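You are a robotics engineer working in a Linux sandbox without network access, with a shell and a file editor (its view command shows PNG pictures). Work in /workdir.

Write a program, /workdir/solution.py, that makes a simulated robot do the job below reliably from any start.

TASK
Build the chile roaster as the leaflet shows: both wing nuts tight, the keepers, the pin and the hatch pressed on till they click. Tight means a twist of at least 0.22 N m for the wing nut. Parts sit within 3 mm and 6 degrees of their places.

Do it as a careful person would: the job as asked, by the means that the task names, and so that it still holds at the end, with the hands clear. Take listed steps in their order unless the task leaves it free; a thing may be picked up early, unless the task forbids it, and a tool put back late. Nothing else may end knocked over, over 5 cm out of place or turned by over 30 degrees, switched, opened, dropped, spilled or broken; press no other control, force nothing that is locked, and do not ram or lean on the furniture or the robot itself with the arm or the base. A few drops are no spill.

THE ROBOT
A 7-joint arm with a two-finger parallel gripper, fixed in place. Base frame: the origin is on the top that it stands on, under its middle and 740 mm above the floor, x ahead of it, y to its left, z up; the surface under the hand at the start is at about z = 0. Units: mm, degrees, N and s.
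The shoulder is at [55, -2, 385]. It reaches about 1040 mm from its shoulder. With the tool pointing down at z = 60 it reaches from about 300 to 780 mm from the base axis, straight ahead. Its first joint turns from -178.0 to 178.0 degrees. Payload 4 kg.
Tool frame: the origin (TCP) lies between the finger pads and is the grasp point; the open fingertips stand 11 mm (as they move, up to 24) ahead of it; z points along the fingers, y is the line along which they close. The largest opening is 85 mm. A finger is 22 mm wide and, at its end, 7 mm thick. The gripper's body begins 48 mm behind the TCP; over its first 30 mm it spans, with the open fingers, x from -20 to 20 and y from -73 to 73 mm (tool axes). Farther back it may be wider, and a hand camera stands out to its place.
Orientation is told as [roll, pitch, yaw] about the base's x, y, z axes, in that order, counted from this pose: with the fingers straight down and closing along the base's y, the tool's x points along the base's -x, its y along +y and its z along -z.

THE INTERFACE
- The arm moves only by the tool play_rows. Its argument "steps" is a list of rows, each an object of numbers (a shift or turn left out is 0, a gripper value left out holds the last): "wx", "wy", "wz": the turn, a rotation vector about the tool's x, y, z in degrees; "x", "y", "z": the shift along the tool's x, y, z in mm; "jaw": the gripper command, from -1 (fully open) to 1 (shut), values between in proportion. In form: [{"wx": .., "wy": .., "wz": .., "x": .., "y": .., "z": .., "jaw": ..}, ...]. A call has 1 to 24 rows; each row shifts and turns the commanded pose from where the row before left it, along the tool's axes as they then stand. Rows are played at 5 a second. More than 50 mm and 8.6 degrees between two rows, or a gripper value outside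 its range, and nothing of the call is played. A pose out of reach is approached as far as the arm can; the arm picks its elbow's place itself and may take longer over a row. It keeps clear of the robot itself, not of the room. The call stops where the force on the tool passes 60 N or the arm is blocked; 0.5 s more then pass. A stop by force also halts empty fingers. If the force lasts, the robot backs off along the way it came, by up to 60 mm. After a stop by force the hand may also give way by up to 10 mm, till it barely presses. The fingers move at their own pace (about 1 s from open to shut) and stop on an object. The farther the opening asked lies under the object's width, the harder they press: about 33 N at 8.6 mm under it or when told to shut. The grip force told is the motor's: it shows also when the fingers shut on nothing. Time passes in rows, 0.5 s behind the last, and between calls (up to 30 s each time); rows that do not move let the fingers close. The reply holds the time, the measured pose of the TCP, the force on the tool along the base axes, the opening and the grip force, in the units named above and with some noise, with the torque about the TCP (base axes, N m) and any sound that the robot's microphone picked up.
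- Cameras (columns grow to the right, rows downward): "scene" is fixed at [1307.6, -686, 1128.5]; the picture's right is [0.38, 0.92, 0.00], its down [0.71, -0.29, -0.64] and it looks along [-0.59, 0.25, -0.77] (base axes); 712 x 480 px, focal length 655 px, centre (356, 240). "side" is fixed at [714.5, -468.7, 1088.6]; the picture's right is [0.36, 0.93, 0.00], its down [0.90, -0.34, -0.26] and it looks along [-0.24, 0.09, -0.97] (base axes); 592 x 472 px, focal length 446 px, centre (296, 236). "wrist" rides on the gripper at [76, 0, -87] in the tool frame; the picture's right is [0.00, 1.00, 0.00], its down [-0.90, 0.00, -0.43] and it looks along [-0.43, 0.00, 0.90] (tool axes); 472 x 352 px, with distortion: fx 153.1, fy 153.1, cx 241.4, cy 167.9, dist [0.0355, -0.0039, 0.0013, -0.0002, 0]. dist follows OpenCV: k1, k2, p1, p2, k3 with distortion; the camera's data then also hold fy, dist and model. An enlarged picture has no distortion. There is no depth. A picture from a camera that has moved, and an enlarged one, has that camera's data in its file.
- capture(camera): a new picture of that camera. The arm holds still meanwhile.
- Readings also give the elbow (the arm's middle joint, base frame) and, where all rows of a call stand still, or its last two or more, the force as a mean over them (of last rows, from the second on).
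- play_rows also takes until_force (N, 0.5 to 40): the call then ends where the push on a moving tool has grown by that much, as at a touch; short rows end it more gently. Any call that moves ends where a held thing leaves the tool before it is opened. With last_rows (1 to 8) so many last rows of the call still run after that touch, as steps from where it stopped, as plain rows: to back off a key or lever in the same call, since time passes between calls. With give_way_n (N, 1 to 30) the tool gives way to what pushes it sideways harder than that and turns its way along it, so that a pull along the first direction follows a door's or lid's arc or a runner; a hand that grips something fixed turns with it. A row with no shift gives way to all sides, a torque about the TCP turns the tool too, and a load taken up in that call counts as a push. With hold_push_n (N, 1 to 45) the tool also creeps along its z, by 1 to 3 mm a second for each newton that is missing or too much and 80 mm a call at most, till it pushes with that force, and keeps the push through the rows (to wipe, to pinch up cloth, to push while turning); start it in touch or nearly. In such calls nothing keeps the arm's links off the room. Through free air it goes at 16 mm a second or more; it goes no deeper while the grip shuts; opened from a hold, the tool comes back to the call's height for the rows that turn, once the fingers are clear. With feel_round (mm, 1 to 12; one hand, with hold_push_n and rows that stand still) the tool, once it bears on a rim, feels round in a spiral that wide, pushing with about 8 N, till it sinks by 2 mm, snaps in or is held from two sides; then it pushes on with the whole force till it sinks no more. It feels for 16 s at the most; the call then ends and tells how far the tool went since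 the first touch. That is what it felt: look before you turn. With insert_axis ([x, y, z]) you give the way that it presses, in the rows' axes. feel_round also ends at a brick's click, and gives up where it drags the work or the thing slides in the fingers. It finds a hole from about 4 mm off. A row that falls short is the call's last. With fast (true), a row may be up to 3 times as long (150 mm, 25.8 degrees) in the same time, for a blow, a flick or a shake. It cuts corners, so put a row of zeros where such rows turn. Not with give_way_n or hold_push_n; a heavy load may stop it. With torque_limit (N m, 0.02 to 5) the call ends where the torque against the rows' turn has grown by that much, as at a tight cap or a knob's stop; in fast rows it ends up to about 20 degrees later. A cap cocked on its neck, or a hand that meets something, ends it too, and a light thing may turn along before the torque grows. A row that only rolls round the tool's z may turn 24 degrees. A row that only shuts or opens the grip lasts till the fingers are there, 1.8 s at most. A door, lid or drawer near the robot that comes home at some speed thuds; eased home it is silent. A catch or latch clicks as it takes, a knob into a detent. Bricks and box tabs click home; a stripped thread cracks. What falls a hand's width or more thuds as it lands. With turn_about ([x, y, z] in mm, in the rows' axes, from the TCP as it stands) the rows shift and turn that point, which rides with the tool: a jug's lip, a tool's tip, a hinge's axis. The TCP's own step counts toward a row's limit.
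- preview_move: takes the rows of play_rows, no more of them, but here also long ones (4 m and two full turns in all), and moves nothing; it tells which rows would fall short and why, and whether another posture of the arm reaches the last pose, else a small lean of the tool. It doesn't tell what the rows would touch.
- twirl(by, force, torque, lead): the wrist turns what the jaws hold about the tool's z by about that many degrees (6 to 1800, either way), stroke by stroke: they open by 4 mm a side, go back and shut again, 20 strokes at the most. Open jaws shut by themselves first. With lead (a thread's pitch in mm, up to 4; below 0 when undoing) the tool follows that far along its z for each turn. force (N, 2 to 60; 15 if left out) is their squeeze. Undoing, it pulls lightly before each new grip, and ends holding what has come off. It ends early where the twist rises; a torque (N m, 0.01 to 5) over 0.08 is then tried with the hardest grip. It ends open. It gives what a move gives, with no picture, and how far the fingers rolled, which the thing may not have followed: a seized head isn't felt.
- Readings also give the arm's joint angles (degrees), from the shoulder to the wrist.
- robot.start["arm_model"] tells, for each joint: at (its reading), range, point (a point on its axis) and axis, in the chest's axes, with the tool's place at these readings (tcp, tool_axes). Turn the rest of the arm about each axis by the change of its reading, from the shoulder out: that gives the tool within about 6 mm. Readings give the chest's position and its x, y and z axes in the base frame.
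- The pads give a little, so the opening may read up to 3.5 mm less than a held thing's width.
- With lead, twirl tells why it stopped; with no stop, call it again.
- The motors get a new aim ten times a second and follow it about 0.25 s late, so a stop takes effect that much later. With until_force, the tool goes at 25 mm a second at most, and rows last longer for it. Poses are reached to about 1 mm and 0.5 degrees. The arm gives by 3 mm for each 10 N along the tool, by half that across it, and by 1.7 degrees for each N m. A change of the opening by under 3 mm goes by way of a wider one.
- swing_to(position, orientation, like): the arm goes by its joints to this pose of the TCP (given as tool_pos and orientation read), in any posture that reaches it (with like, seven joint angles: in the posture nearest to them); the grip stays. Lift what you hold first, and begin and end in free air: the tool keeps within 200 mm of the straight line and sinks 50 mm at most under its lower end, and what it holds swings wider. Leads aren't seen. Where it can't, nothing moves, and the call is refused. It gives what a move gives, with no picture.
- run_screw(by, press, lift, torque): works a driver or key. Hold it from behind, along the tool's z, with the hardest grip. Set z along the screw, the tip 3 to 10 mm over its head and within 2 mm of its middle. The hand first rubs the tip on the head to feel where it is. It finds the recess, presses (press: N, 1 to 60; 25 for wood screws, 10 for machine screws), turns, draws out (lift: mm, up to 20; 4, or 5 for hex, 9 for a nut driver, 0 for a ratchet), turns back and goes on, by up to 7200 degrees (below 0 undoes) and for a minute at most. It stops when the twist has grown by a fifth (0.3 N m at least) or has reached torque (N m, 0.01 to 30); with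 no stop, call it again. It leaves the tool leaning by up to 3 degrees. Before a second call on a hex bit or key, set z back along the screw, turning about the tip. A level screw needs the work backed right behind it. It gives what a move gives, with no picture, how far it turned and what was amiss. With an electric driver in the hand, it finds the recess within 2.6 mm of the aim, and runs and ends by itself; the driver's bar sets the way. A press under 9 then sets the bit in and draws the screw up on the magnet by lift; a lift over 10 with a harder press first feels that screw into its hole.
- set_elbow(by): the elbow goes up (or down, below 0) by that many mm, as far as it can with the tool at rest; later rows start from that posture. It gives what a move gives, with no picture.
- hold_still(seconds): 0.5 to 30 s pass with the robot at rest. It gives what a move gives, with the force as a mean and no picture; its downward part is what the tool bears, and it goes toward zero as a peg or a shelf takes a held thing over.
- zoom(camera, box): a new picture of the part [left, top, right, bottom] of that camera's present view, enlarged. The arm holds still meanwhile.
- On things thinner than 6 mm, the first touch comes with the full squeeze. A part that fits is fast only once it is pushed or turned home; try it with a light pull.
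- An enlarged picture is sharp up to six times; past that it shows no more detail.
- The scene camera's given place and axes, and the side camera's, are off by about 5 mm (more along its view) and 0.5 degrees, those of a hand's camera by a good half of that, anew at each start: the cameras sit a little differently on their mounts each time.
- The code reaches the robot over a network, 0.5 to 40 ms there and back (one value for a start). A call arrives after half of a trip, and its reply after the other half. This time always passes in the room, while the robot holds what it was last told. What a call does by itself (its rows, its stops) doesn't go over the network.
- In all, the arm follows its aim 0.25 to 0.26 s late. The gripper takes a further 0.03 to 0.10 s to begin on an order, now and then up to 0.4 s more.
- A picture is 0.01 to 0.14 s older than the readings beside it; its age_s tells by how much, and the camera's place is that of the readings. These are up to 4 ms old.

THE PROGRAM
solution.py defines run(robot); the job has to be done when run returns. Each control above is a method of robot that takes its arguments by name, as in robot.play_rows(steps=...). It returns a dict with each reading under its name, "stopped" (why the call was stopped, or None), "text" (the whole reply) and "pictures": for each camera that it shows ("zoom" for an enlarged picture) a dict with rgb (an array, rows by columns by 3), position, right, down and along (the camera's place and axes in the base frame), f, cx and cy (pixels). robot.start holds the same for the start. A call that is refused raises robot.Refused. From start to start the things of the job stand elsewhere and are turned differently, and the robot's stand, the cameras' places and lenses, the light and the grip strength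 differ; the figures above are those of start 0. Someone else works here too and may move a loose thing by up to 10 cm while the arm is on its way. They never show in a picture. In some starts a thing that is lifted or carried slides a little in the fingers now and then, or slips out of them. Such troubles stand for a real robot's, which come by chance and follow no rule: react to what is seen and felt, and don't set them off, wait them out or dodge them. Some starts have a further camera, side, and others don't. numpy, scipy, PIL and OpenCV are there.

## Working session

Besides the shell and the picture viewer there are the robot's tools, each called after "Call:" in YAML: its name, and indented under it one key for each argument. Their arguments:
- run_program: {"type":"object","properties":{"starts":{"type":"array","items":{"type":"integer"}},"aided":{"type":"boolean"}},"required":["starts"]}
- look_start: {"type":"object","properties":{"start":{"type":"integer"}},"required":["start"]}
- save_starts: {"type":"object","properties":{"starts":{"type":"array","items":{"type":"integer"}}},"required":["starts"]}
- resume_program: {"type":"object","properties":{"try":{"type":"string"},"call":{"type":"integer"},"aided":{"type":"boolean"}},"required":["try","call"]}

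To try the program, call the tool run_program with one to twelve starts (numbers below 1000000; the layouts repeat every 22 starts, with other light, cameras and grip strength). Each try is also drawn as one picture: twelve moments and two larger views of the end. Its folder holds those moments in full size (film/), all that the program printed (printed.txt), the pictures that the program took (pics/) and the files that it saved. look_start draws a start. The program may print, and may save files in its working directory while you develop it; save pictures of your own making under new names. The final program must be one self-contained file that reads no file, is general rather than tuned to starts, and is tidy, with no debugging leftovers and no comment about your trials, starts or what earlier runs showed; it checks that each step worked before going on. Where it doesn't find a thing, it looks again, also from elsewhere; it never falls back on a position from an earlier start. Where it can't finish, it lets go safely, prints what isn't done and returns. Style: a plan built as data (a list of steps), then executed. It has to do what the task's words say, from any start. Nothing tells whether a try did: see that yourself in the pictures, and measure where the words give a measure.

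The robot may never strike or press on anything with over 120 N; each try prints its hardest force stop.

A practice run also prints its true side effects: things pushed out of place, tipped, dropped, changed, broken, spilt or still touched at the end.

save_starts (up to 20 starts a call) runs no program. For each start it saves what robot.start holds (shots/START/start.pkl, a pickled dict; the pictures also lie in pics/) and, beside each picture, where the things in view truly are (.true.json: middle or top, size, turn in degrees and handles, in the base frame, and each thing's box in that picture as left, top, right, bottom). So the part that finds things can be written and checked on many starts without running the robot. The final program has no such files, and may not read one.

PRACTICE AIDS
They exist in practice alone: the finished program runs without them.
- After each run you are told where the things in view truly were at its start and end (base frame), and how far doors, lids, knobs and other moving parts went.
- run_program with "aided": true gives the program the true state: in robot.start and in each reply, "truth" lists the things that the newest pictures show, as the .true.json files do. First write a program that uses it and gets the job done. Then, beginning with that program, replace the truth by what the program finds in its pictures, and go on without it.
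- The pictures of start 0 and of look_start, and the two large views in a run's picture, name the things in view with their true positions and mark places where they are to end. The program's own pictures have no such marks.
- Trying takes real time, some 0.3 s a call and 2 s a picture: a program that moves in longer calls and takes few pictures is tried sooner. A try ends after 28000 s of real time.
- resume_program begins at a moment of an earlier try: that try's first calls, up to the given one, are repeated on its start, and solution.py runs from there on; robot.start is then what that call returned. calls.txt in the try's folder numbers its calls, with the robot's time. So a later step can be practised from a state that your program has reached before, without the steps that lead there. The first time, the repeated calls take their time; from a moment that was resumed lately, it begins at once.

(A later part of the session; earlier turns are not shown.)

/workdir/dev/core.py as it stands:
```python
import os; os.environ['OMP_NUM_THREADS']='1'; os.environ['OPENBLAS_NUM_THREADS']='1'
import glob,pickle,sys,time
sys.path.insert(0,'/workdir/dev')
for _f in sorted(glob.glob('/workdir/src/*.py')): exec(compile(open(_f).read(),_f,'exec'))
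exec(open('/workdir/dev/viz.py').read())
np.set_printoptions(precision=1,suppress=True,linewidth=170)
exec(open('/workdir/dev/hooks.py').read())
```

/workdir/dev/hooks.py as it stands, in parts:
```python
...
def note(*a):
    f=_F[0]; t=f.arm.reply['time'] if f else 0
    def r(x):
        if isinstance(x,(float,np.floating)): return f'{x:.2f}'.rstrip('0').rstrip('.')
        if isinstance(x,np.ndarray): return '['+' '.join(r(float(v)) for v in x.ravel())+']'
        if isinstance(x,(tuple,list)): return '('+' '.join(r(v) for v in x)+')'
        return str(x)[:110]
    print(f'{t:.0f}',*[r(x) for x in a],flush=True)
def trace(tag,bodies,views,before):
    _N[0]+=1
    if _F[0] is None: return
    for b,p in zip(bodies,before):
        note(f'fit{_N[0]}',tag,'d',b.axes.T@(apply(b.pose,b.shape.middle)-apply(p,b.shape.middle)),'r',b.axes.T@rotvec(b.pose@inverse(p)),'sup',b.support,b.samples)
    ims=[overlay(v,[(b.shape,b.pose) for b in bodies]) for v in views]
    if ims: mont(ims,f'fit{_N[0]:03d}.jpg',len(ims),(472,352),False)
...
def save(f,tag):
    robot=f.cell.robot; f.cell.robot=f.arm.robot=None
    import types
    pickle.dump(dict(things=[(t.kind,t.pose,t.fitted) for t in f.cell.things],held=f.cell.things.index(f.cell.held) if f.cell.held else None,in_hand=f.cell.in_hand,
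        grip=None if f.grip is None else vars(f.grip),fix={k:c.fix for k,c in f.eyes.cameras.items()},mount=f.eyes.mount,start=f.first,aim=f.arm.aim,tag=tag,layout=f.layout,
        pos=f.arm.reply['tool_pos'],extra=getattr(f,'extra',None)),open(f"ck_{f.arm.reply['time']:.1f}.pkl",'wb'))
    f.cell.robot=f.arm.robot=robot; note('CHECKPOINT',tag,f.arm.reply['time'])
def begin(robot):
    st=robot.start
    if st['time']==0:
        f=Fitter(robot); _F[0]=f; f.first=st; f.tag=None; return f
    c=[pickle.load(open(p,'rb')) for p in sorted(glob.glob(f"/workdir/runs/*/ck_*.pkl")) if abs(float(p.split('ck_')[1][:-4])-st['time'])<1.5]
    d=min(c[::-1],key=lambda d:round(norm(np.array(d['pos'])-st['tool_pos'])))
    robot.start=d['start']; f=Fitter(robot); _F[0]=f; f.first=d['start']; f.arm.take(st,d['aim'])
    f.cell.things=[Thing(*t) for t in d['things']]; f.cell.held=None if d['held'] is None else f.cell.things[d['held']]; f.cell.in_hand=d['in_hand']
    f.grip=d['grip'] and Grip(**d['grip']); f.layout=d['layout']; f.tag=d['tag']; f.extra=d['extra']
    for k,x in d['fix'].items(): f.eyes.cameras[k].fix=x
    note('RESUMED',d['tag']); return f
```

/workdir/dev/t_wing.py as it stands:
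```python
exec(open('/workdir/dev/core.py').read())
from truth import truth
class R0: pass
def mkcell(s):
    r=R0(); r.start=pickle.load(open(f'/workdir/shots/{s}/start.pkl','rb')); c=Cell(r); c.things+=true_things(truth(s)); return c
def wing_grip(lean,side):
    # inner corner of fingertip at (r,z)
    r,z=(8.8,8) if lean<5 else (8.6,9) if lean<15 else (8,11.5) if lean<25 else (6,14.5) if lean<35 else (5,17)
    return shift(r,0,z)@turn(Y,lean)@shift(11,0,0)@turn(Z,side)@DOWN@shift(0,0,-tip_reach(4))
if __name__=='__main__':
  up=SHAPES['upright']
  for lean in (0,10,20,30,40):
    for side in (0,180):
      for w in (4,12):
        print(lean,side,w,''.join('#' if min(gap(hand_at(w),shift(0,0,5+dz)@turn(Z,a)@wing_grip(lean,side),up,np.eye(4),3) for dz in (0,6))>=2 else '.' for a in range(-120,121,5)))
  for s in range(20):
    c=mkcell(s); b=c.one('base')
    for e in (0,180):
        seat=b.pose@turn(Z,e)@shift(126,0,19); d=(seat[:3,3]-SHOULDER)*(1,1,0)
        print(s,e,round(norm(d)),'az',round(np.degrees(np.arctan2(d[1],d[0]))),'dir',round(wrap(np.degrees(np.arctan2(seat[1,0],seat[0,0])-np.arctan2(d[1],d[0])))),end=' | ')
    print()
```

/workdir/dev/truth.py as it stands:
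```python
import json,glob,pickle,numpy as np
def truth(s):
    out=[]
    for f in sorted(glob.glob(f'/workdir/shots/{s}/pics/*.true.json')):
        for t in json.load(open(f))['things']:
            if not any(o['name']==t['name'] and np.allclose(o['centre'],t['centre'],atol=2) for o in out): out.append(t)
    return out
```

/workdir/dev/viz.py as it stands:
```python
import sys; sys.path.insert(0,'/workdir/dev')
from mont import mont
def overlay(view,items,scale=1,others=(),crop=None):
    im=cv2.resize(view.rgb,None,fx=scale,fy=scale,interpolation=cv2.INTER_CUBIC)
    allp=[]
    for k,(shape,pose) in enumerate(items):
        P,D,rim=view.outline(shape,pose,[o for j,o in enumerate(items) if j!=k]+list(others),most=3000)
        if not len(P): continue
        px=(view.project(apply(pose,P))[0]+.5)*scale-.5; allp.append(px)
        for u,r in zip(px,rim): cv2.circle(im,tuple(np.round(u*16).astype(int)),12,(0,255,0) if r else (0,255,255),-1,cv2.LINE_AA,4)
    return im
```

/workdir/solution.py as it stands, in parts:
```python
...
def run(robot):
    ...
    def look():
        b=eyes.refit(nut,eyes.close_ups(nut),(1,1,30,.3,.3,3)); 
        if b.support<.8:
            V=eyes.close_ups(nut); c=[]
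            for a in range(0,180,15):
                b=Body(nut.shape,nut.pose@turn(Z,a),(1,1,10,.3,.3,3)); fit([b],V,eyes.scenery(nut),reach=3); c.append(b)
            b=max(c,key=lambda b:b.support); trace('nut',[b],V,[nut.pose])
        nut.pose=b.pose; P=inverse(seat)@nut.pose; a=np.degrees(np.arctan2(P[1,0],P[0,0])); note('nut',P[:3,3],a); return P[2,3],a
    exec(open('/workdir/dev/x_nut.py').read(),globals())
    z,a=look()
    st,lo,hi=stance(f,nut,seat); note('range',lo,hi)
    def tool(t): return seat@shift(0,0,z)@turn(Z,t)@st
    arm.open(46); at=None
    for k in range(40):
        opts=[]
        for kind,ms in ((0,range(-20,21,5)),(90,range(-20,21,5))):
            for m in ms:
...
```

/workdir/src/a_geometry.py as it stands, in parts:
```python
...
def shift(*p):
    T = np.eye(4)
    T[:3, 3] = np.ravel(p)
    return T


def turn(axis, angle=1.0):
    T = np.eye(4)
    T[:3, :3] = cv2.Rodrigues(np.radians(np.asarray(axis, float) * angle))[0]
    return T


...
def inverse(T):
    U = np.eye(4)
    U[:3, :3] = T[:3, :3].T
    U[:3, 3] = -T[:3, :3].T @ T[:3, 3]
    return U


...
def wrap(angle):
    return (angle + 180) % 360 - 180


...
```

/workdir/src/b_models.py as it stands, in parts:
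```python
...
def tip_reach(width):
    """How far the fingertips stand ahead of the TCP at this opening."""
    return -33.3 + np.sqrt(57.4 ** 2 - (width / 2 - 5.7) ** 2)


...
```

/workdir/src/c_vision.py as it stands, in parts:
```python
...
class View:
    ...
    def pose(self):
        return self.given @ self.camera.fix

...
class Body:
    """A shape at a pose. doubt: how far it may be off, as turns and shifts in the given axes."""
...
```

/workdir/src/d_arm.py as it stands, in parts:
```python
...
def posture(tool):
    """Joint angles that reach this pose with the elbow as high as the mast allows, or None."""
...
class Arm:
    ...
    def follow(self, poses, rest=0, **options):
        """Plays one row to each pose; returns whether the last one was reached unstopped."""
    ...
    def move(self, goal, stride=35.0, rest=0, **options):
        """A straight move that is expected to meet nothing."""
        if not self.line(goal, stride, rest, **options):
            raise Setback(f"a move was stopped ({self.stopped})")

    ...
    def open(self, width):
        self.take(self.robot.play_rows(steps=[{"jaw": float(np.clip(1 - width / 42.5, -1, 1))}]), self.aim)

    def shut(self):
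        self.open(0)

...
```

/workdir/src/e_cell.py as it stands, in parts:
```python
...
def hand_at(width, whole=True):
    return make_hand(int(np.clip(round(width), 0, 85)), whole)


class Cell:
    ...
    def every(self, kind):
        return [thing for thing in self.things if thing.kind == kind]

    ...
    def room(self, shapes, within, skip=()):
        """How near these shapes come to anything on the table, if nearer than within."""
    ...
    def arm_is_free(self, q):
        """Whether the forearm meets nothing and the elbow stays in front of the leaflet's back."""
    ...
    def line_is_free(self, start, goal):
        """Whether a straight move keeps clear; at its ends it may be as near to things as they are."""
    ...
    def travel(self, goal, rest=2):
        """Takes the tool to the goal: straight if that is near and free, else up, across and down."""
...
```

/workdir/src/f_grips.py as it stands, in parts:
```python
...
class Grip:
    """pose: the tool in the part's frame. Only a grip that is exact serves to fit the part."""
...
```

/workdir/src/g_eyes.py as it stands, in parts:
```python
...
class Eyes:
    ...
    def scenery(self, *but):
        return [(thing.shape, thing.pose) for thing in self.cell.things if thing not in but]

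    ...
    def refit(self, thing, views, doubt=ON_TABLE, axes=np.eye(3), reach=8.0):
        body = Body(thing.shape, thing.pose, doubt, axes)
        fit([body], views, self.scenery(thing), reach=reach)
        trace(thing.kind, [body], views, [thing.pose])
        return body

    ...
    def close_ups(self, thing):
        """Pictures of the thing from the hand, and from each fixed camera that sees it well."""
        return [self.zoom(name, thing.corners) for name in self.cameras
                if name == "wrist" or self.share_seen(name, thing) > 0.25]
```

```bash
cd /workdir
cat > dev/x_nut.py <<'E'
def make_turning_grips():
    family=[]
    for side in (0,180):
        roll=turn(Z,side)@DOWN
        for lean,corner in ((0,(8.8,0,8)),(10,(8.6,0,9)),(20,(8,0,11.5)),(30,(6,0,14.5)),(40,(5,0,17))):
            family.append(Grip(shift(corner)@turn(Y,lean)@shift(11,0,0)@roll@shift(0,0,-tip_reach(3.2)),3.2,10,lean/4,False))
        for lean,twist in itertools.product((0,10,20),(90,72)):
            family.append(Grip(turn(Z,-twist)@shift(0,0,16)@turn(Y,lean)@roll@shift(0,0,6-tip_reach(35.6)),35.6,9,lean/4+(90-twist)/3,False))
    return family
TURNING=make_turning_grips()
def stroke_planner(cell,nut,seat):
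    @functools.cache
    def roll_at(grip,angle):
        tool=seat@turn(Z,angle)@grip.pose
        q=posture(tool)
        if q is None or posture(shift(0,0,25)@tool) is None: return None
        shapes=[(hand_at(grip.width+grip.spare),shift(0,0,h)@tool) for h in (0,22)]+[(hand_at(grip.width),tool)]
        return q[6] if cell.room(shapes,1.8,[nut])>=1.8 and cell.arm_is_free(q) else None
    def best(angle,roll):
        options=[]
        for grip,start in itertools.product(TURNING,(wrap(angle),wrap(angle+180))):
            first=end=int(np.ceil(start/4-.25))*4
            if roll_at(grip,first) is None: continue
            while roll_at(grip,end-4) is not None and abs(roll_at(grip,end-4)-roll_at(grip,end))<20: end-=4
            if start-end>3: options.append((start-end-grip.cost-abs(roll_at(grip,first)-roll)/12,grip,start,end))
        return max(options,key=lambda o:o[0])[1:] if options else None
    return best
E
cat > dev/t_wing2.py <<'E'
exec(open('/workdir/dev/t_wing.py').read().split("if __name__")[0]); exec(open('/workdir/dev/x_nut.py').read())
for s in range(20):
    c=mkcell(s); b=c.one('base')
    for u,e in zip(c.every('upright'),(0,180)): u.pose=b.pose@turn(Z,e)@shift(126,0,14)
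    for e in (0,180):
        t0=time.time(); seat=b.pose@turn(Z,e)@shift(126,0,19); best=stroke_planner(c,c.one('nut'),seat); a=0; out=[]; roll=0
        for k in range(8):
            r=best(a,roll)
            if r is None: out.append('STUCK'); break
            g,st,a=r; roll=posture(seat@turn(Z,a)@g.pose)[6]; i=TURNING.index(g)
            out.append(f"{'w' if g.width<5 else 't'}{i}:{st}>{a}")
        print(s,e,f'{time.time()-t0:.1f}s',*out)
E
python dev/t_wing2.py
```

```text
0 0 1.8s w12:0>-68 t21:112>32 w12:32>-68 t21:112>32 w12:32>-68 t21:112>32 w12:32>-68 t21:112>32
0 180 2.3s w0:0>-56 t20:124>96 t19:96>56 w0:56>-56 t20:124>96 t19:96>56 w0:56>-56 t20:124>96
1 0 1.6s w12:0>-68 t18:112>64 w12:64>-68 t18:112>64 w12:64>-68 t18:112>64 w12:64>-68 t18:112>64
1 180 2.2s w0:0>-56 t9:124>80 t6:80>56 w0:56>-56 t9:124>80 t6:80>56 w0:56>-56 t9:124>80
2 0 3.9s w15:0>-92 t21:88>32 w12:32>-68 t18:112>64 w2:64>20 w12:20>-68 t18:112>64 w2:64>20
2 180 2.2s w13:0>-76 t21:104>32 w12:32>-68 t21:112>32 w12:32>-68 t21:112>32 w12:32>-68 t21:112>32
3 0 3.8s w15:0>-92 t21:88>32 w12:32>-68 t20:112>48 w12:48>-68 t20:112>48 w12:48>-68 t20:112>48
3 180 1.4s w12:0>-68 t18:112>64 w12:64>-68 t18:112>64 w12:64>-68 t18:112>64 w12:64>-68 t18:112>64
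4 0 1.7s w12:0>-68 t18:112>64 w2:64>0 w12:0>-68 t18:112>64 w2:64>0 w12:0>-68 t18:112>64
4 180 1.6s w12:0>-68 t18:112>64 w12:64>-68 t18:112>64 w12:64>-68 t18:112>64 w12:64>-68 t18:112>64
5 0 3.6s w15:0>-92 t21:88>32 w12:32>-68 t18:112>64 w2:64>20 w12:20>-68 t18:112>64 w2:64>20
5 180 2.3s w13:0>-76 t21:104>32 w12:32>-68 t21:112>32 w12:32>-68 t21:112>32 w12:32>-68 t21:112>32
6 0 3.9s w15:0>-92 w4:88>8 w13:8>-76 t20:104>48 w1:48>-68 t7:112>64 w1:64>-68 t7:112>64
6 180 1.8s w11:0>-56 w15:-56>-92 t6:-92>-124 w11:56>-56 w15:-56>-92 t6:-92>-124 w11:56>-56 w15:-56>-92
7 0 2.8s w15:0>-92 t6:88>56 w0:56>-56 w3:-56>-84 t7:96>64 w1:64>4 w0:4>-56 w3:-56>-84
7 180 2.8s w14:0>-84 t21:96>32 w13:32>-76 t21:104>32 w13:32>-76 t21:104>32 w13:32>-76 t21:104>32
8 0 4.0s w12:0>-68 t10:112>76 t20:76>48 w0:48>-56 w4:-56>-92 t7:88>64 w1:64>8 w0:8>-56
8 180 3.2s w13:0>-76 t21:104>32 w13:32>-76 t21:104>32 w13:32>-76 t21:104>32 w13:32>-76 t21:104>32
9 0 4.1s w13:0>-76 t18:104>64 w2:64>4 w12:4>-68 t18:112>64 w2:64>4 w12:4>-68 t18:112>64
9 180 2.1s w12:0>-68 t18:112>64 w12:64>-68 t18:112>64 w12:64>-68 t18:112>64 w12:64>-68 t18:112>64
10 0 3.4s w14:0>-84 t20:96>48 w0:48>-56 w4:-56>-92 t9:88>48 w0:48>-56 w4:-56>-92 t9:88>48
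10 180 2.1s w13:0>-76 t21:104>32 w13:32>-76 t21:104>32 w13:32>-76 t21:104>32 w13:32>-76 t21:104>32
11 0 5.1s w15:0>-92 t21:88>32 w12:32>-68 t18:112>64 w2:64>20 w12:20>-68 t18:112>64 w2:64>20
11 180 3.4s w13:0>-76 t21:104>32 w13:32>-76 t21:104>32 w13:32>-76 t21:104>32 w13:32>-76 t21:104>32
12 0 2.8s w12:0>-68 t18:112>64 w2:64>-4 w12:-4>-68 t18:112>64 w2:64>-4 w12:-4>-68 t18:112>64
12 180 1.8s w12:0>-68 t18:112>64 w12:64>-68 t18:112>64 w12:64>-68 t18:112>64 w12:64>-68 t18:112>64
13 0 4.6s w12:0>-68 t10:112>76 t19:76>44 w0:44>-56 w3:-56>-84 t7:96>64 w1:64>4 w0:4>-56
13 180 3.4s w14:0>-84 t21:96>32 w13:32>-76 t21:104>32 w13:32>-76 t21:104>32 w13:32>-76 t21:104>32
14 0 6.7s w15:0>-92 t21:88>32 w12:32>-68 t18:112>64 w3:64>16 w13:16>-76 t20:104>48 w1:48>-68
14 180 2.6s w12:0>-68 t18:112>64 w12:64>-68 t18:112>64 w12:64>-68 t18:112>64 w12:64>-68 t18:112>64
15 0 3.7s w0:0>-56 t9:124>68 w2:68>-24 w12:-24>-68 t10:112>48 w0:48>-56 t9:124>68 w2:68>-24
15 180 2.0s w11:0>-56 w13:-56>-76 t18:104>64 w12:64>36 w11:36>-56 w13:-56>-76 t18:104>64 w12:64>36
16 0 5.8s w15:0>-92 t21:88>32 w12:32>-68 t20:112>48 w1:48>-68 t9:112>48 w1:48>-68 t9:112>48
16 180 2.0s w11:0>-56 w14:-56>-84 t5:-84>-104 t6:-104>-124 w11:56>-56 w14:-56>-84 t5:-84>-104 t6:-104>-124
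17 0 3.1s w13:0>-76 t18:104>64 w3:64>0 w13:0>-76 t18:104>64 w3:64>0 w13:0>-76 t18:104>64
17 180 2.6s w12:0>-68 t18:112>64 w12:64>40 w11:40>-56 w15:-56>-92 t19:88>44 w11:44>-56 w15:-56>-92
18 0 5.1s w15:0>-92 w4:88>16 w13:16>-76 t20:104>48 w1:48>-68 t9:112>48 w1:48>-68 t9:112>48
18 180 2.0s w11:0>-56 w15:-56>-92 t17:88>56 w11:56>-56 w15:-56>-92 t17:88>56 w11:56>-56 w15:-56>-92
19 0 4.1s w14:0>-84 t19:96>44 w0:44>-56 w4:-56>-92 t9:88>48 w0:48>-56 w4:-56>-92 t9:88>48
19 180 2.2s w12:0>-68 t18:112>64 w12:64>-68 t18:112>64 w12:64>-68 t18:112>64 w12:64>-68 t18:112>64
```

```bash
cd /workdir; cat > solution.py <<'E'
exec(open('/workdir/dev/core.py').read())
def run(robot):
    f=begin(robot); cell,arm,eyes=f.cell,f.arm,f.eyes
    base=cell.one('base')
    nut=cell.every('nut')[1]
    seat=base.pose@shift(STUD_X,0,FOOT_TOP)
    exec(open('/workdir/dev/x_nut.py').read(),globals())
    def look():
        V=eyes.close_ups(nut)
        b=eyes.refit(nut,V,(1,1,30,1,1,1)); 
        if b.support<.8:
            c=[]
            for a in range(0,180,15):
                b=Body(nut.shape,nut.pose@turn(Z,a),(1,1,10,.3,.3,3)); fit([b],V,eyes.scenery(nut),reach=3); c.append(b)
            b=max(c,key=lambda b:b.support); trace('nut',[b],V,[nut.pose])
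        nut.pose=b.pose; P=inverse(seat)@nut.pose; a=np.degrees(np.arctan2(P[1,0],P[0,0])); note('nut',P[:3,3],a); return P[2,3],a
    def twist():
        return (arm.torque+np.cross(arm.pose[:3,3]-seat[:3,3],arm.force)/1000)[2]
    z,a=look()
    best=stroke_planner(cell,nut,seat); total=0
    arm.aim=arm.pose
    for k in range(60):
        grip,a,end=best(a,arm.joints[6])
        def tool(t): return seat@shift(0,0,max(0,z+(t-a)/360))@turn(Z,t)@grip.pose
        nut.pose=seat@shift(0,0,z)@turn(Z,a)
        if abs(arm.width-grip.width-grip.spare)>3: arm.open(grip.width+grip.spare)
        over=shift(0,0,22)@tool(a)
        if cell.line_is_free(arm.aim,over) and abs(posture(over)[6]-arm.joints[6])<150 and abs(arm.joints[2])<35: arm.move(over,rest=1)
        else: note('travel'); cell.travel(over)
        if k%3==2: look()
        arm.move(tool(a),8,rest=1); F0=arm.force
        arm.shut(); w=arm.width; F=arm.force
        ok=arm.follow([tool(u) for u in np.linspace(a,end,int((a-end)/8.3)+2)[1:]],rest=1,torque_limit=0.1)
        P=inverse(seat)@arm.pose@inverse(grip.pose); at=np.degrees(np.arctan2(P[1,0],P[0,0])); moved=(a-at+90)%360-90
        note(k,TURNING.index(grip),a,end,at,'w',w,arm.width,F0,F,arm.force,twist(),P[:3,3],arm.joints[2],arm.stopped and arm.stopped[:60])
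        z-=moved/360; a-=moved; total+=moved
        nut.pose=seat@shift(0,0,z)@turn(Z,a)
        if not ok: break
        arm.open(grip.width+grip.spare); arm.move(shift(0,0,22)@arm.aim,11)
    f.extra=(TURNING.index(grip),z,a,end,total); note(f.extra)
    save(f,'snug')
E
```

```text
(no output)
```

Call:
resume_program:
  try: "013_start1"
  call: 75

```text
start 1: the program ran to its end; ended at 519 s after 271 calls; force stops 0; side effects: roaster nut1 is still touched; picture: runs/020_start1/film.png
truly, at the start (base frame, mm): roaster base middle [484.0, 278.0, 19.0], turned 10.0 degrees; roaster upright middle [-22.0, 427.0, 56.0], turned -172.0 degrees; roaster upright middle [452.0, 464.0, 56.0], turned -27.0 degrees; flame spreader middle [771.0, 443.0, 8.0], turned 147.0 degrees; mesh drum middle [145.0, 292.0, 46.0], turned -178.0 degrees; crank middle [293.0, 458.0, 35.0], turned -115.0 degrees; wing nut middle [402.0, 558.0, 11.0], turned 78.0 degrees; axle keeper middle [363.0, 493.0, 9.0], turned 133.0 degrees; wing nut middle [174.0, 416.0, 11.0], turned -49.0 degrees; axle keeper middle [571.0, 449.0, 9.0], turned -44.0 degrees; drum hatch middle [725.0, 265.0, 15.0], turned 115.0 degrees; linch pin middle [335.0, 517.0, 19.0], turned 116.0 degrees; chile roaster leaflet middle [453.0, 34.0, 133.0], turned 176.0 degrees; crank holder middle [95.0, 440.0, 46.0], turned 180.0 degrees
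truly, at the end (base frame, mm): roaster base middle [484.0, 278.0, 19.0], turned 10.0 degrees; roaster upright middle [368.0, 258.0, 70.0], turned -170.0 degrees; roaster upright middle [600.0, 298.0, 70.0], turned 10.0 degrees; flame spreader middle [771.0, 443.0, 8.0], turned 147.0 degrees; mesh drum middle [145.0, 292.0, 46.0], turned -178.0 degrees; crank middle [293.0, 458.0, 35.0], turned -115.0 degrees; wing nut middle [402.0, 558.0, 11.0], turned 78.0 degrees; axle keeper middle [363.0, 493.0, 9.0], turned 133.0 degrees; wing nut middle [360.0, 256.0, 30.0], turned -167.0 degrees; axle keeper middle [571.0, 449.0, 9.0], turned -44.0 degrees; drum hatch middle [725.0, 265.0, 15.0], turned 115.0 degrees; linch pin middle [335.0, 517.0, 19.0], turned 116.0 degrees; chile roaster leaflet middle [453.0, 34.0, 133.0], turned 176.0 degrees; crank holder middle [95.0, 440.0, 46.0], turned 180.0 degrees
0 -0.9 0.1] [0.2 -0.02 0.11] [-2 1.5 -0.4] -0.01 [1.7 -1.39 4.01] 26.6 None
369 21 9 123.85 80 80.01 w 4.5 4.5 [-0.4 -0.3 0] [-0.2 -1.47 3.69] [-3.4 1.1 9] 0.04 [3.03 -0.61 6.78] -0.5 None
378 22 6 80.01 56 56.24 w 4.1 4.1 [-0.6 -0.2 0.1] [-0.65 1.56 1.34] [-0.3 3.2 2.2] 0.01 [1.06 -0.07 5.49] 26.6 None
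385 fit16 nut d [-0.37 0.29 0.27] r [-0.21 1.17 -22.54] sup 0.52 469
385 fit17 nut d [-0.28 0.24 -0] r [0.38 0.1 108.17] sup 0.98 463
385 nut [0.29 -0.32 2.36] 164.41
393 23 0 56.24 -56 -55.95 w 0 0 [0.2 -0.1 -0.1] [-0.09 0.06 -0.1] [-2.2 2.7 0.2] 0.05 [2.16 -1.6 3.84] 35.4 None
396 travel
407 24 9 124.05 80 80.01 w 13.9 13.9 [-0.9 0.4 -0.2] [-0.21 0.26 0.22] [2 -1.4 -0.8] -0.02 [-0.07 0.8 1.28] 7.1 None
415 25 6 80.01 56 56.05 w 14.8 14.8 [0.4 0.4 -0.5] [0.57 -1.08 0.18] [-1.6 -3 1.1] 0.05 [0.61 0.61 1.79] 16.4 None
421 fit18 nut d [-0.18 -0.29 -0.03] r [-0.07 0.61 -29.05] sup 0.57 437
421 fit19 nut d [-0.17 -0.18 -0.08] r [0.21 -0.11 110.46] sup 0.96 450
421 nut [0.21 0.12 1.79] 166.5
430 26 0 56.05 -56 -55.85 w 0 0 [-0.5 -0.4 -0.4] [-0.17 0.19 0.02] [-2.1 0.4 0.4] 0.04 [0.07 -1.34 1.94] 25.7 None
441 27 9 124.15 80 79.98 w 13.8 13.8 [0 -0.1 -0.2] [0.2 0.01 0.37] [3.6 0.3 -0.7] 0.03 [-0.59 0.54 1.01] 1.6 None
449 28 6 79.98 56 56.35 w 15.1 15.1 [-0.8 0.7 1.4] [0.22 -1.02 0.03] [1.9 1.3 -0.5] 0.03 [-0.06 0.28 1.09] 23.2 None
456 fit20 nut d [-0.54 0.39 0.22] r [-0.22 1.31 -27.51] sup 0.53 448
456 fit21 nut d [-0.41 0.34 -0.14] r [0.51 0.19 110.33] sup 0.96 449
456 nut [0.43 -0.44 1.22] 166.67
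464 29 0 56.35 -56 -55.85 w 0.2 0.2 [-0.2 -0.3 0] [-0.11 -0.19 0.02] [-0.9 2.6 -0.4] 0.01 [0.56 -1.59 2.08] 34 None
467 travel
477 30 9 124.15 80 79.95 w 13.7 13.7 [0.1 -0.2 -0.5] [-0.97 0.94 0.17] [-0.9 1.4 3.7] 0.03 [0.24 0.59 2.49] 7.5 None
485 31 6 79.95 56 56.15 w 14.9 14.9 [0.6 0.3 -0.4] [0.54 -0.92 0.23] [-2.7 -1.2 0] 0.01 [1.44 -0.2 -0.21] 15.4 None
492 fit22 nut d [-0.63 0.2 0.49] r [0.53 0.45 -32.61] sup 0.56 433
492 fit23 nut d [-0.58 0.37 0.32] r [0.33 0.23 111.04] sup 0.94 448
492 nut [0.57 -0.48 1.18] 167.18
500 32 0 56.15 -56 -55.65 w 0 0 [0.5 -0.1 -0.1] [0.17 -0.17 0.04] [-1.2 1.8 0] -0.01 [0.57 -0.75 0.68] 25.3 None
512 33 9 124.35 80 80.28 w 14.2 14.2 [-0.4 -0.9 0] [0.07 -0.1 0.28] [0.1 1.4 -0.4] 0.01 [0.83 0.51 0.69] 0.6 None
519 34 6 80.28 56 75.55 w 3.6 3.6 [0.5 -0.5 0.7] [0.72 -1.05 2.66] [0.2 -0.2 0.8] -0.06 [-0.71 0.21 3.39] 19.4 stopped in row 2: the torque grew by the amount asked; the c
519 (6 0.42 75.55 56 2066.6)
519 CHECKPOINT snug 519.4
```

```bash
cd /workdir; cut -c1-175 runs/020_start1/printed.txt | head -60; cat runs/020_start1/calls.txt | sed -n 76,110p | cut -c1-140
```

```text
113 RESUMED nut on
113 fit1 nut d [-0 -0.18 -0.01] r [-0.04 0.53 0.3] sup 0.98 326
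113 nut [-0.11 0.33 6.16] -17.86
121 0 1 -17.86 -68 -67.95 w 4 4 [0.5 0 -0.1] [-0.06 -1.63 0.26] [-0.5 -1.6 -0.3] 0.02 [0.26 0.15 6.28] 18.9 None
134 1 10 112.05 56 55.81 w 35.3 13.5 [0.1 0 -0.8] [0.7 -0.38 0.15] [1.2 -0.1 0.5] -0.03 [0.02 -0.02 6.4] 23.7 None
142 fit2 nut d [0.1 0.23 -0.21] r [0.36 1.08 -37.08] sup 0.7 474
142 fit3 nut d [0 0.34 -0.12] r [0.29 0.38 128.48] sup 0.97 479
142 nut [0.01 -0.31 5.74] -175.71
150 2 0 55.81 -56 -55.86 w 0 0 [-4.3 -5.7 32] [-11.4 -2.47 33.95] [-0.5 1.9 27.7] 0.03 [-6.01 -4.67 18.86] 3.4 None
162 3 9 124.14 80 80.25 w 14.1 13.5 [0 0.5 0.4] [-0.77 -0.24 0.67] [-2.4 0.5 0.2] 0.03 [1.04 -0.59 6.31] 21.3 None
171 4 6 80.25 56 56.05 w 4.1 4.1 [0.3 0.1 -0.2] [0.06 0.07 2.54] [-1 0.2 7.5] 0.05 [-0.48 -0.02 8.59] -2.2 None
178 fit4 nut d [-0.06 0.64 0.06] r [0.05 0.8 -20.45] sup 0.55 451
178 fit5 nut d [-0.03 0.59 -0.16] r [0.09 0.31 108.24] sup 0.97 464
178 nut [-0.02 -0.56 5.2] 164.29
187 5 0 56.05 -56 -55.75 w 0 0 [-0.6 -0.7 0.4] [0.09 0.02 -0.17] [-0.9 1.3 -0.5] -0.03 [0.23 -1.44 5.51] 5.5 None
198 6 9 124.25 80 80.18 w 14.1 13.7 [0.6 -0.1 0] [0.27 -0.8 0.37] [1.1 -1 0.9] -0.02 [0.18 -0.53 5.62] 20.2 None
206 7 6 80.18 56 55.85 w 3.8 3.8 [0.2 -1.1 0.1] [-0.17 0.18 1.53] [0.6 0.4 5.4] 0.04 [-0.94 -0.34 7.79] 1.3 None
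213 fit6 nut d [-0.09 0.65 -0.05] r [0.27 0.77 -20.3] sup 0.55 462
213 fit7 nut d [-0.04 0.61 -0.23] r [0.64 -0.12 108.32] sup 0.98 463
213 nut [-0.01 -0.69 4.63] 164.17
221 8 0 55.85 -56 -56.25 w 0 0 [-0.2 -0.8 -0.8] [0.04 0.2 -0.24] [-3.2 1.2 -0.7] 0.05 [1.11 -2.68 6.25] 9.2 None
232 9 9 123.75 80 80.08 w 14 13.4 [-0.5 0.3 -0.1] [0.39 -0.21 0.1] [2.3 -0.9 0.3] 0.05 [-0.24 -0.35 4.91] 17.6 None
240 10 6 80.08 56 56.25 w 3.9 3.9 [-1.2 1.4 -0.3] [-0.41 0.01 3.44] [1.6 -0.1 4] -0.01 [-0.36 -0.03 7.49] 4.8 None
247 fit8 nut d [-0.08 0.66 -0.13] r [-0.46 0.69 -20.59] sup 0.55 451
247 fit9 nut d [-0.02 0.61 -0.34] r [0.27 0.49 108.4] sup 0.95 461
247 nut [0 -0.58 4.02] 164.64
255 11 0 56.25 -56 -56.05 w 0.1 0.1 [0.5 -0.3 -0.1] [-0.1 -0.09 -0.18] [-1.9 1.4 -0.4] 0.02 [1.11 -2.63 5.21] 13.2 None
267 12 9 123.95 80 79.78 w 13.6 13.6 [0.2 0 0.1] [1.13 -1.18 0.02] [0.4 1.2 0] -0.02 [0.28 -0.56 5.12] 14.5 None
275 13 6 79.78 56 55.85 w 4 4 [-0.2 0.8 0.1] [0.09 -0.17 1.94] [1 -1 5.4] 0.01 [-0.77 -0.37 6.79] 8.6 None
282 fit10 nut d [-0.19 0.76 0.02] r [0.58 0.71 -21.18] sup 0.54 458
282 fit11 nut d [-0.14 0.77 -0.18] r [0.32 -0.12 108.56] sup 0.97 464
282 nut [0.03 -0.83 3.68] 164.41
290 14 0 55.85 -56 -56.15 w 0.2 0.2 [-0.1 -0.2 0.3] [0.17 -0.07 -0.19] [-1.8 3.4 0.5] -0.01 [1.43 -3.15 5.34] 17 None
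301 15 9 123.85 80 80.05 w 13.6 13.6 [0.5 0.3 -0.3] [0.92 -0.54 0.39] [3.1 -0.6 0.1] -0.02 [0.43 -0.57 5.51] 11.9 None
309 16 6 80.05 56 55.74 w 3.8 3.8 [-0.4 0.5 -0.5] [0.33 -1.34 2.83] [1.7 -1.7 1.8] 0.05 [0.59 -1.07 6.39] 11.9 None
316 fit12 nut d [-0.25 1.11 -0.03] r [-0.79 0.72 -22.84] sup 0.5 456
316 fit13 nut d [-0.17 0.87 -0.4] r [0.24 0.31 108.31] sup 0.98 462
316 nut [0.08 -0.88 2.96] 164.05
324 17 0 55.74 -56 -56.05 w 0 0 [0.6 0.5 0.1] [0.04 0.04 0.07] [-2.1 2 -0.6] 0.05 [2.04 -2.43 3.98] 21.2 None
335 18 9 123.95 80 79.71 w 14.1 13.6 [0 0.7 0] [0.55 0.05 0.1] [0.1 0.8 0.2] 0.01 [1.41 -0.5 4] 7.3 None
343 19 6 79.71 56 55.75 w 4.2 4.2 [-0.3 -0.5 0] [0.2 -0.18 1.82] [2.2 0.5 3.5] 0.01 [0.58 -0.29 5.99] 17.9 None
350 fit14 nut d [-0.21 0.38 0.01] r [0.65 0.63 -22.06] sup 0.54 457
350 fit15 nut d [-0.18 0.55 -0.11] r [0.32 -0.08 108.44] sup 0.95 463
350 nut [0.11 -0.62 2.75] 164.19
358 20 0 55.75 -56 -56.15 w 0 0 [0 -0.9 0.1] [0.2 -0.02 0.11] [-2 1.5 -0.4] -0.01 [1.7 -1.39 4.01] 26.6 None
369 21 9 123.85 80 80.01 w 4.5 4.5 [-0.4 -0.3 0] [-0.2 -1.47 3.69] [-3.4 1.1 9] 0.04 [3.03 -0.61 6.78] -0.5 None
378 22 6 80.01 56 56.24 w 4.1 4.1 [-0.6 -0.2 0.1] [-0.65 1.56 1.34] [-0.3 3.2 2.2] 0.01 [1.06 -0.07 5.49] 26.6 None
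385 fit16 nut d [-0.37 0.29 0.27] r [-0.21 1.17 -22.54] sup 0.52 469
385 fit17 nut d [-0.28 0.24 -0] r [0.38 0.1 108.17] sup 0.98 463
385 nut [0.29 -0.32 2.36] 164.41
393 23 0 56.24 -56 -55.95 w 0 0 [0.2 -0.1 -0.1] [-0.09 0.06 -0.1] [-2.2 2.7 0.2] 0.05 [2.16 -1.6 3.84] 35.4 None
396 travel
407 24 9 124.05 80 80.01 w 13.9 13.9 [-0.9 0.4 -0.2] [-0.21 0.26 0.22] [2 -1.4 -0.8] -0.02 [-0.07 0.8 1.28] 7.1 None
415 25 6 80.01 56 56.05 w 14.8 14.8 [0.4 0.4 -0.5] [0.57 -1.08 0.18] [-1.6 -3 1.1] 0.05 [0.61 0.61 1.79] 16.4 None
421 fit18 nut d [-0.18 -0.29 -0.03] r [-0.07 0.61 -29.05] sup 0.57 437
421 fit19 nut d [-0.17 -0.18 -0.08] r [0.21 -0.11 110.46] sup 0.96 450
421 nut [0.21 0.12 1.79] 166.5
430 26 0 56.05 -56 -55.85 w 0 0 [-0.5 -0.4 -0.4] [-0.17 0.19 0.02] [-2.1 0.4 0.4] 0.04 [0.07 -1.34 1.94] 25.7 None
441 27 9 124.15 80 79.98 w 13.8 13.8 [0 -0.1 -0.2] [0.2 0.01 0.37] [3.6 0.3 -0.7] 0.03 [-0.59 0.54 1.01] 1.6 None
449 28 6 79.98 56 56.35 w 15.1 15.1 [-0.8 0.7 1.4] [0.22 -1.02 0.03] [1.9 1.3 -0.5] 0.03 [-0.06 0.28 1.09] 23.2 None
76 112.9 s zoom
77 113.0 s zoom
78 115.7 s play_rows
79 116.8 s play_rows
80 118.1 s play_rows
81 119.2 s play_rows
82 121.3 s play_rows
83 122.3 s play_rows
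84 123.4 s play_rows
85 125.5 s play_rows
86 129.6 s play_rows
87 130.9 s play_rows
88 132.0 s play_rows
89 134.1 s play_rows
90 135.2 s play_rows
91 136.4 s play_rows
92 138.5 s play_rows
93 141.5 s play_rows
94 141.5 s zoom
95 141.6 s zoom
96 141.6 s zoom
97 145.4 s play_rows
98 146.3 s play_rows
99 150.3 s play_rows
100 151.7 s play_rows
101 152.8 s play_rows
102 154.3 s play_rows
103 157.9 s play_rows
104 159.2 s play_rows
105 160.5 s play_rows
106 162.5 s play_rows
107 163.6 s play_rows
108 164.7 s play_rows
109 166.8 s play_rows
110 168.2 s play_rows
```

View /workdir/runs/020_start1/film.png

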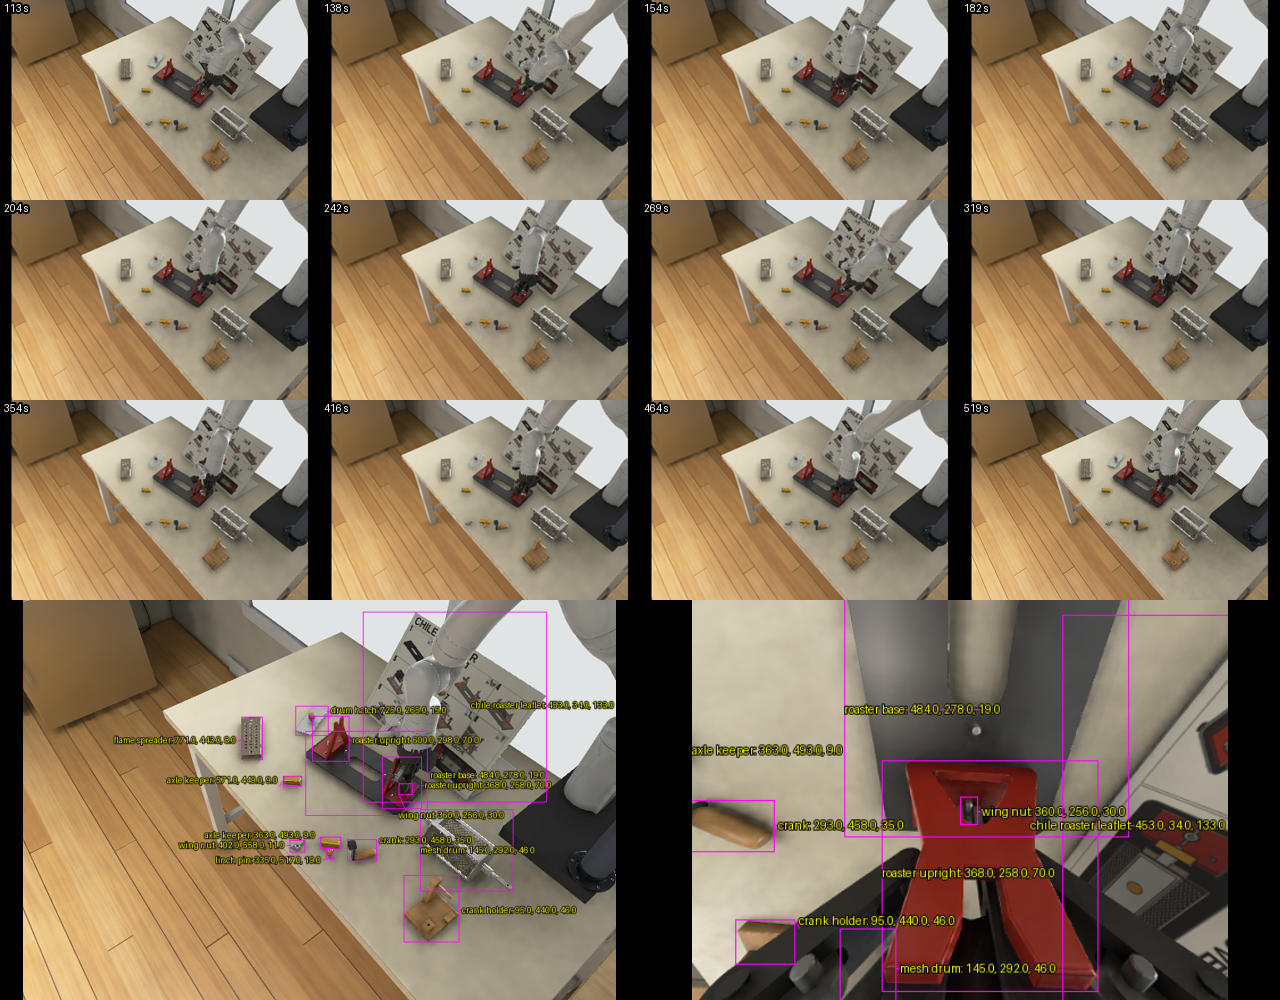

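```bash
cd /workdir
cat > solution.py <<'E'
exec(open('/workdir/dev/core.py').read())
def run(robot):
    f=begin(robot); cell,arm,eyes=f.cell,f.arm,f.eyes
    base=cell.one('base')
    nut=cell.every('nut')[1]
    seat=base.pose@shift(STUD_X,0,FOOT_TOP)
    exec(open('/workdir/dev/x_nut.py').read(),globals())
    def look():
        V=eyes.close_ups(nut); c=[]
        for a in range(0,180,15):
            b=Body(nut.shape,nut.pose@turn(Z,a),(1,1,10,.5,.5,3)); fit([b],V,eyes.scenery(nut),reach=3); c.append(b)
        b=max(c,key=lambda b:b.support); trace('nut',[b],V,[nut.pose])
        nut.pose=b.pose; P=inverse(seat)@nut.pose; a=np.degrees(np.arctan2(P[1,0],P[0,0])); note('nut',P[:3,3],a); return P[2,3],a
    def twist():
        return (arm.torque+np.cross(arm.pose[:3,3]-seat[:3,3],arm.force)/1000)[2]
    arm.open(14); arm.aim=arm.pose; arm.move(shift(0,0,25)@arm.aim,10,rest=2); z,a=look(); a=(a+90)%180-90
    grip=TURNING[0]
    def tool(t): return seat@turn(Z,t)@grip.pose
    arm.move(shift(0,0,22)@tool(a),rest=1); arm.move(tool(a),8,rest=1); arm.shut(); note(arm.width,arm.force,arm.torque)
    for t in np.arange(a-2.5,-56,-2.5):
        arm.follow([tool(t)],rest=3)
        P=inverse(seat)@arm.pose@inverse(grip.pose); at=np.degrees(np.arctan2(P[1,0],P[0,0]))
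        note(t,at,arm.width,arm.force@seat[:3,:3],arm.torque[2],twist(),P[:3,3])
        if abs(twist())>0.4: break
    print(arm.reply['text'])
    arm.open(14); arm.move(shift(0,0,25)@arm.aim,10,rest=2); look()
    save(f,'tight')
E
```

```text
(no output)
```

Call:
resume_program:
  try: "020_start1"
  call: 271

```text
start 1: the program crashed; ended at 410 s after 0 calls; force stops 0; side effects: none; picture: runs/021_start1/film.png
truly, at the start (base frame, mm): roaster base middle [484.0, 278.0, 19.0], turned 10.0 degrees; roaster upright middle [-22.0, 427.0, 56.0], turned -172.0 degrees; roaster upright middle [452.0, 464.0, 56.0], turned -27.0 degrees; flame spreader middle [771.0, 443.0, 8.0], turned 147.0 degrees; mesh drum middle [145.0, 292.0, 46.0], turned -178.0 degrees; crank middle [293.0, 458.0, 35.0], turned -115.0 degrees; wing nut middle [402.0, 558.0, 11.0], turned 78.0 degrees; axle keeper middle [363.0, 493.0, 9.0], turned 133.0 degrees; wing nut middle [174.0, 416.0, 11.0], turned -49.0 degrees; axle keeper middle [571.0, 449.0, 9.0], turned -44.0 degrees; drum hatch middle [725.0, 265.0, 15.0], turned 115.0 degrees; linch pin middle [335.0, 517.0, 19.0], turned 116.0 degrees; chile roaster leaflet middle [453.0, 34.0, 133.0], turned 176.0 degrees; crank holder middle [95.0, 440.0, 46.0], turned 180.0 degrees
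truly, at the end (base frame, mm): roaster base middle [484.0, 277.0, 19.0], turned 10.0 degrees; roaster upright middle [367.0, 257.0, 70.0], turned -170.0 degrees; roaster upright middle [600.0, 298.0, 70.0], turned 10.0 degrees; flame spreader middle [771.0, 443.0, 8.0], turned 147.0 degrees; mesh drum middle [145.0, 292.0, 46.0], turned -178.0 degrees; crank middle [293.0, 458.0, 35.0], turned -115.0 degrees; wing nut middle [402.0, 558.0, 11.0], turned 78.0 degrees; axle keeper middle [363.0, 493.0, 9.0], turned 133.0 degrees; wing nut middle [360.0, 256.0, 31.0], turned 20.0 degrees; axle keeper middle [571.0, 449.0, 9.0], turned -44.0 degrees; drum hatch middle [725.0, 265.0, 15.0], turned 115.0 degrees; linch pin middle [335.0, 517.0, 19.0], turned 116.0 degrees; chile roaster leaflet middle [453.0, 34.0, 133.0], turned 176.0 degrees; crank holder middle [95.0, 440.0, 46.0], turned 180.0 degrees
Traceback (most recent call last):
  File "solution.py", line 3, in run
    f=begin(robot); cell,arm,eyes=f.cell,f.arm,f.eyes
  File "<string>", line 55, in begin
ValueError: min() iterable argument is empty
```

```bash
cd /workdir; tail -3 runs/020_start1/calls.txt; grep -n "^271 " runs/020_start1/calls.txt
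```

```text
344 517.1 s play_rows
345 518.5 s play_rows
346 519.4 s play_rows
271:271 409.1 s play_rows
```

Call:
resume_program:
  try: "020_start1"
  call: 346

```text
start 1: the program crashed; ended at 521 s after 0 calls; force stops 0; side effects: roaster nut1 is still touched; picture: runs/022_start1/film.png
truly, at the start (base frame, mm): roaster base middle [484.0, 278.0, 19.0], turned 10.0 degrees; roaster upright middle [-22.0, 427.0, 56.0], turned -172.0 degrees; roaster upright middle [452.0, 464.0, 56.0], turned -27.0 degrees; flame spreader middle [771.0, 443.0, 8.0], turned 147.0 degrees; mesh drum middle [145.0, 292.0, 46.0], turned -178.0 degrees; crank middle [293.0, 458.0, 35.0], turned -115.0 degrees; wing nut middle [402.0, 558.0, 11.0], turned 78.0 degrees; axle keeper middle [363.0, 493.0, 9.0], turned 133.0 degrees; wing nut middle [174.0, 416.0, 11.0], turned -49.0 degrees; axle keeper middle [571.0, 449.0, 9.0], turned -44.0 degrees; drum hatch middle [725.0, 265.0, 15.0], turned 115.0 degrees; linch pin middle [335.0, 517.0, 19.0], turned 116.0 degrees; chile roaster leaflet middle [453.0, 34.0, 133.0], turned 176.0 degrees; crank holder middle [95.0, 440.0, 46.0], turned 180.0 degrees
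truly, at the end (base frame, mm): roaster base middle [484.0, 278.0, 19.0], turned 10.0 degrees; roaster upright middle [367.0, 257.0, 70.0], turned -170.0 degrees; roaster upright middle [600.0, 298.0, 70.0], turned 10.0 degrees; flame spreader middle [771.0, 443.0, 8.0], turned 147.0 degrees; mesh drum middle [145.0, 292.0, 46.0], turned -178.0 degrees; crank middle [293.0, 458.0, 35.0], turned -115.0 degrees; wing nut middle [402.0, 558.0, 11.0], turned 78.0 degrees; axle keeper middle [363.0, 493.0, 9.0], turned 133.0 degrees; wing nut middle [360.0, 256.0, 30.0], turned -166.0 degrees; axle keeper middle [571.0, 449.0, 9.0], turned -44.0 degrees; drum hatch middle [725.0, 265.0, 15.0], turned 115.0 degrees; linch pin middle [335.0, 517.0, 19.0], turned 116.0 degrees; chile roaster leaflet middle [453.0, 34.0, 133.0], turned 176.0 degrees; crank holder middle [95.0, 440.0, 46.0], turned 180.0 degrees
Traceback (most recent call last):
  File "solution.py", line 3, in run
    f=begin(robot); cell,arm,eyes=f.cell,f.arm,f.eyes
  File "<string>", line 55, in begin
ValueError: min() iterable argument is empty
```

```bash
cd /workdir; sed -i "s/-st\['time'\])<1.5\]/-st['time'])<8]/" dev/hooks.py; grep -n "<8" dev/hooks.py | cut -c1-60
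```

```text
54:    c=[pickle.load(open(p,'rb')) for p in sorted(glob.glo
```

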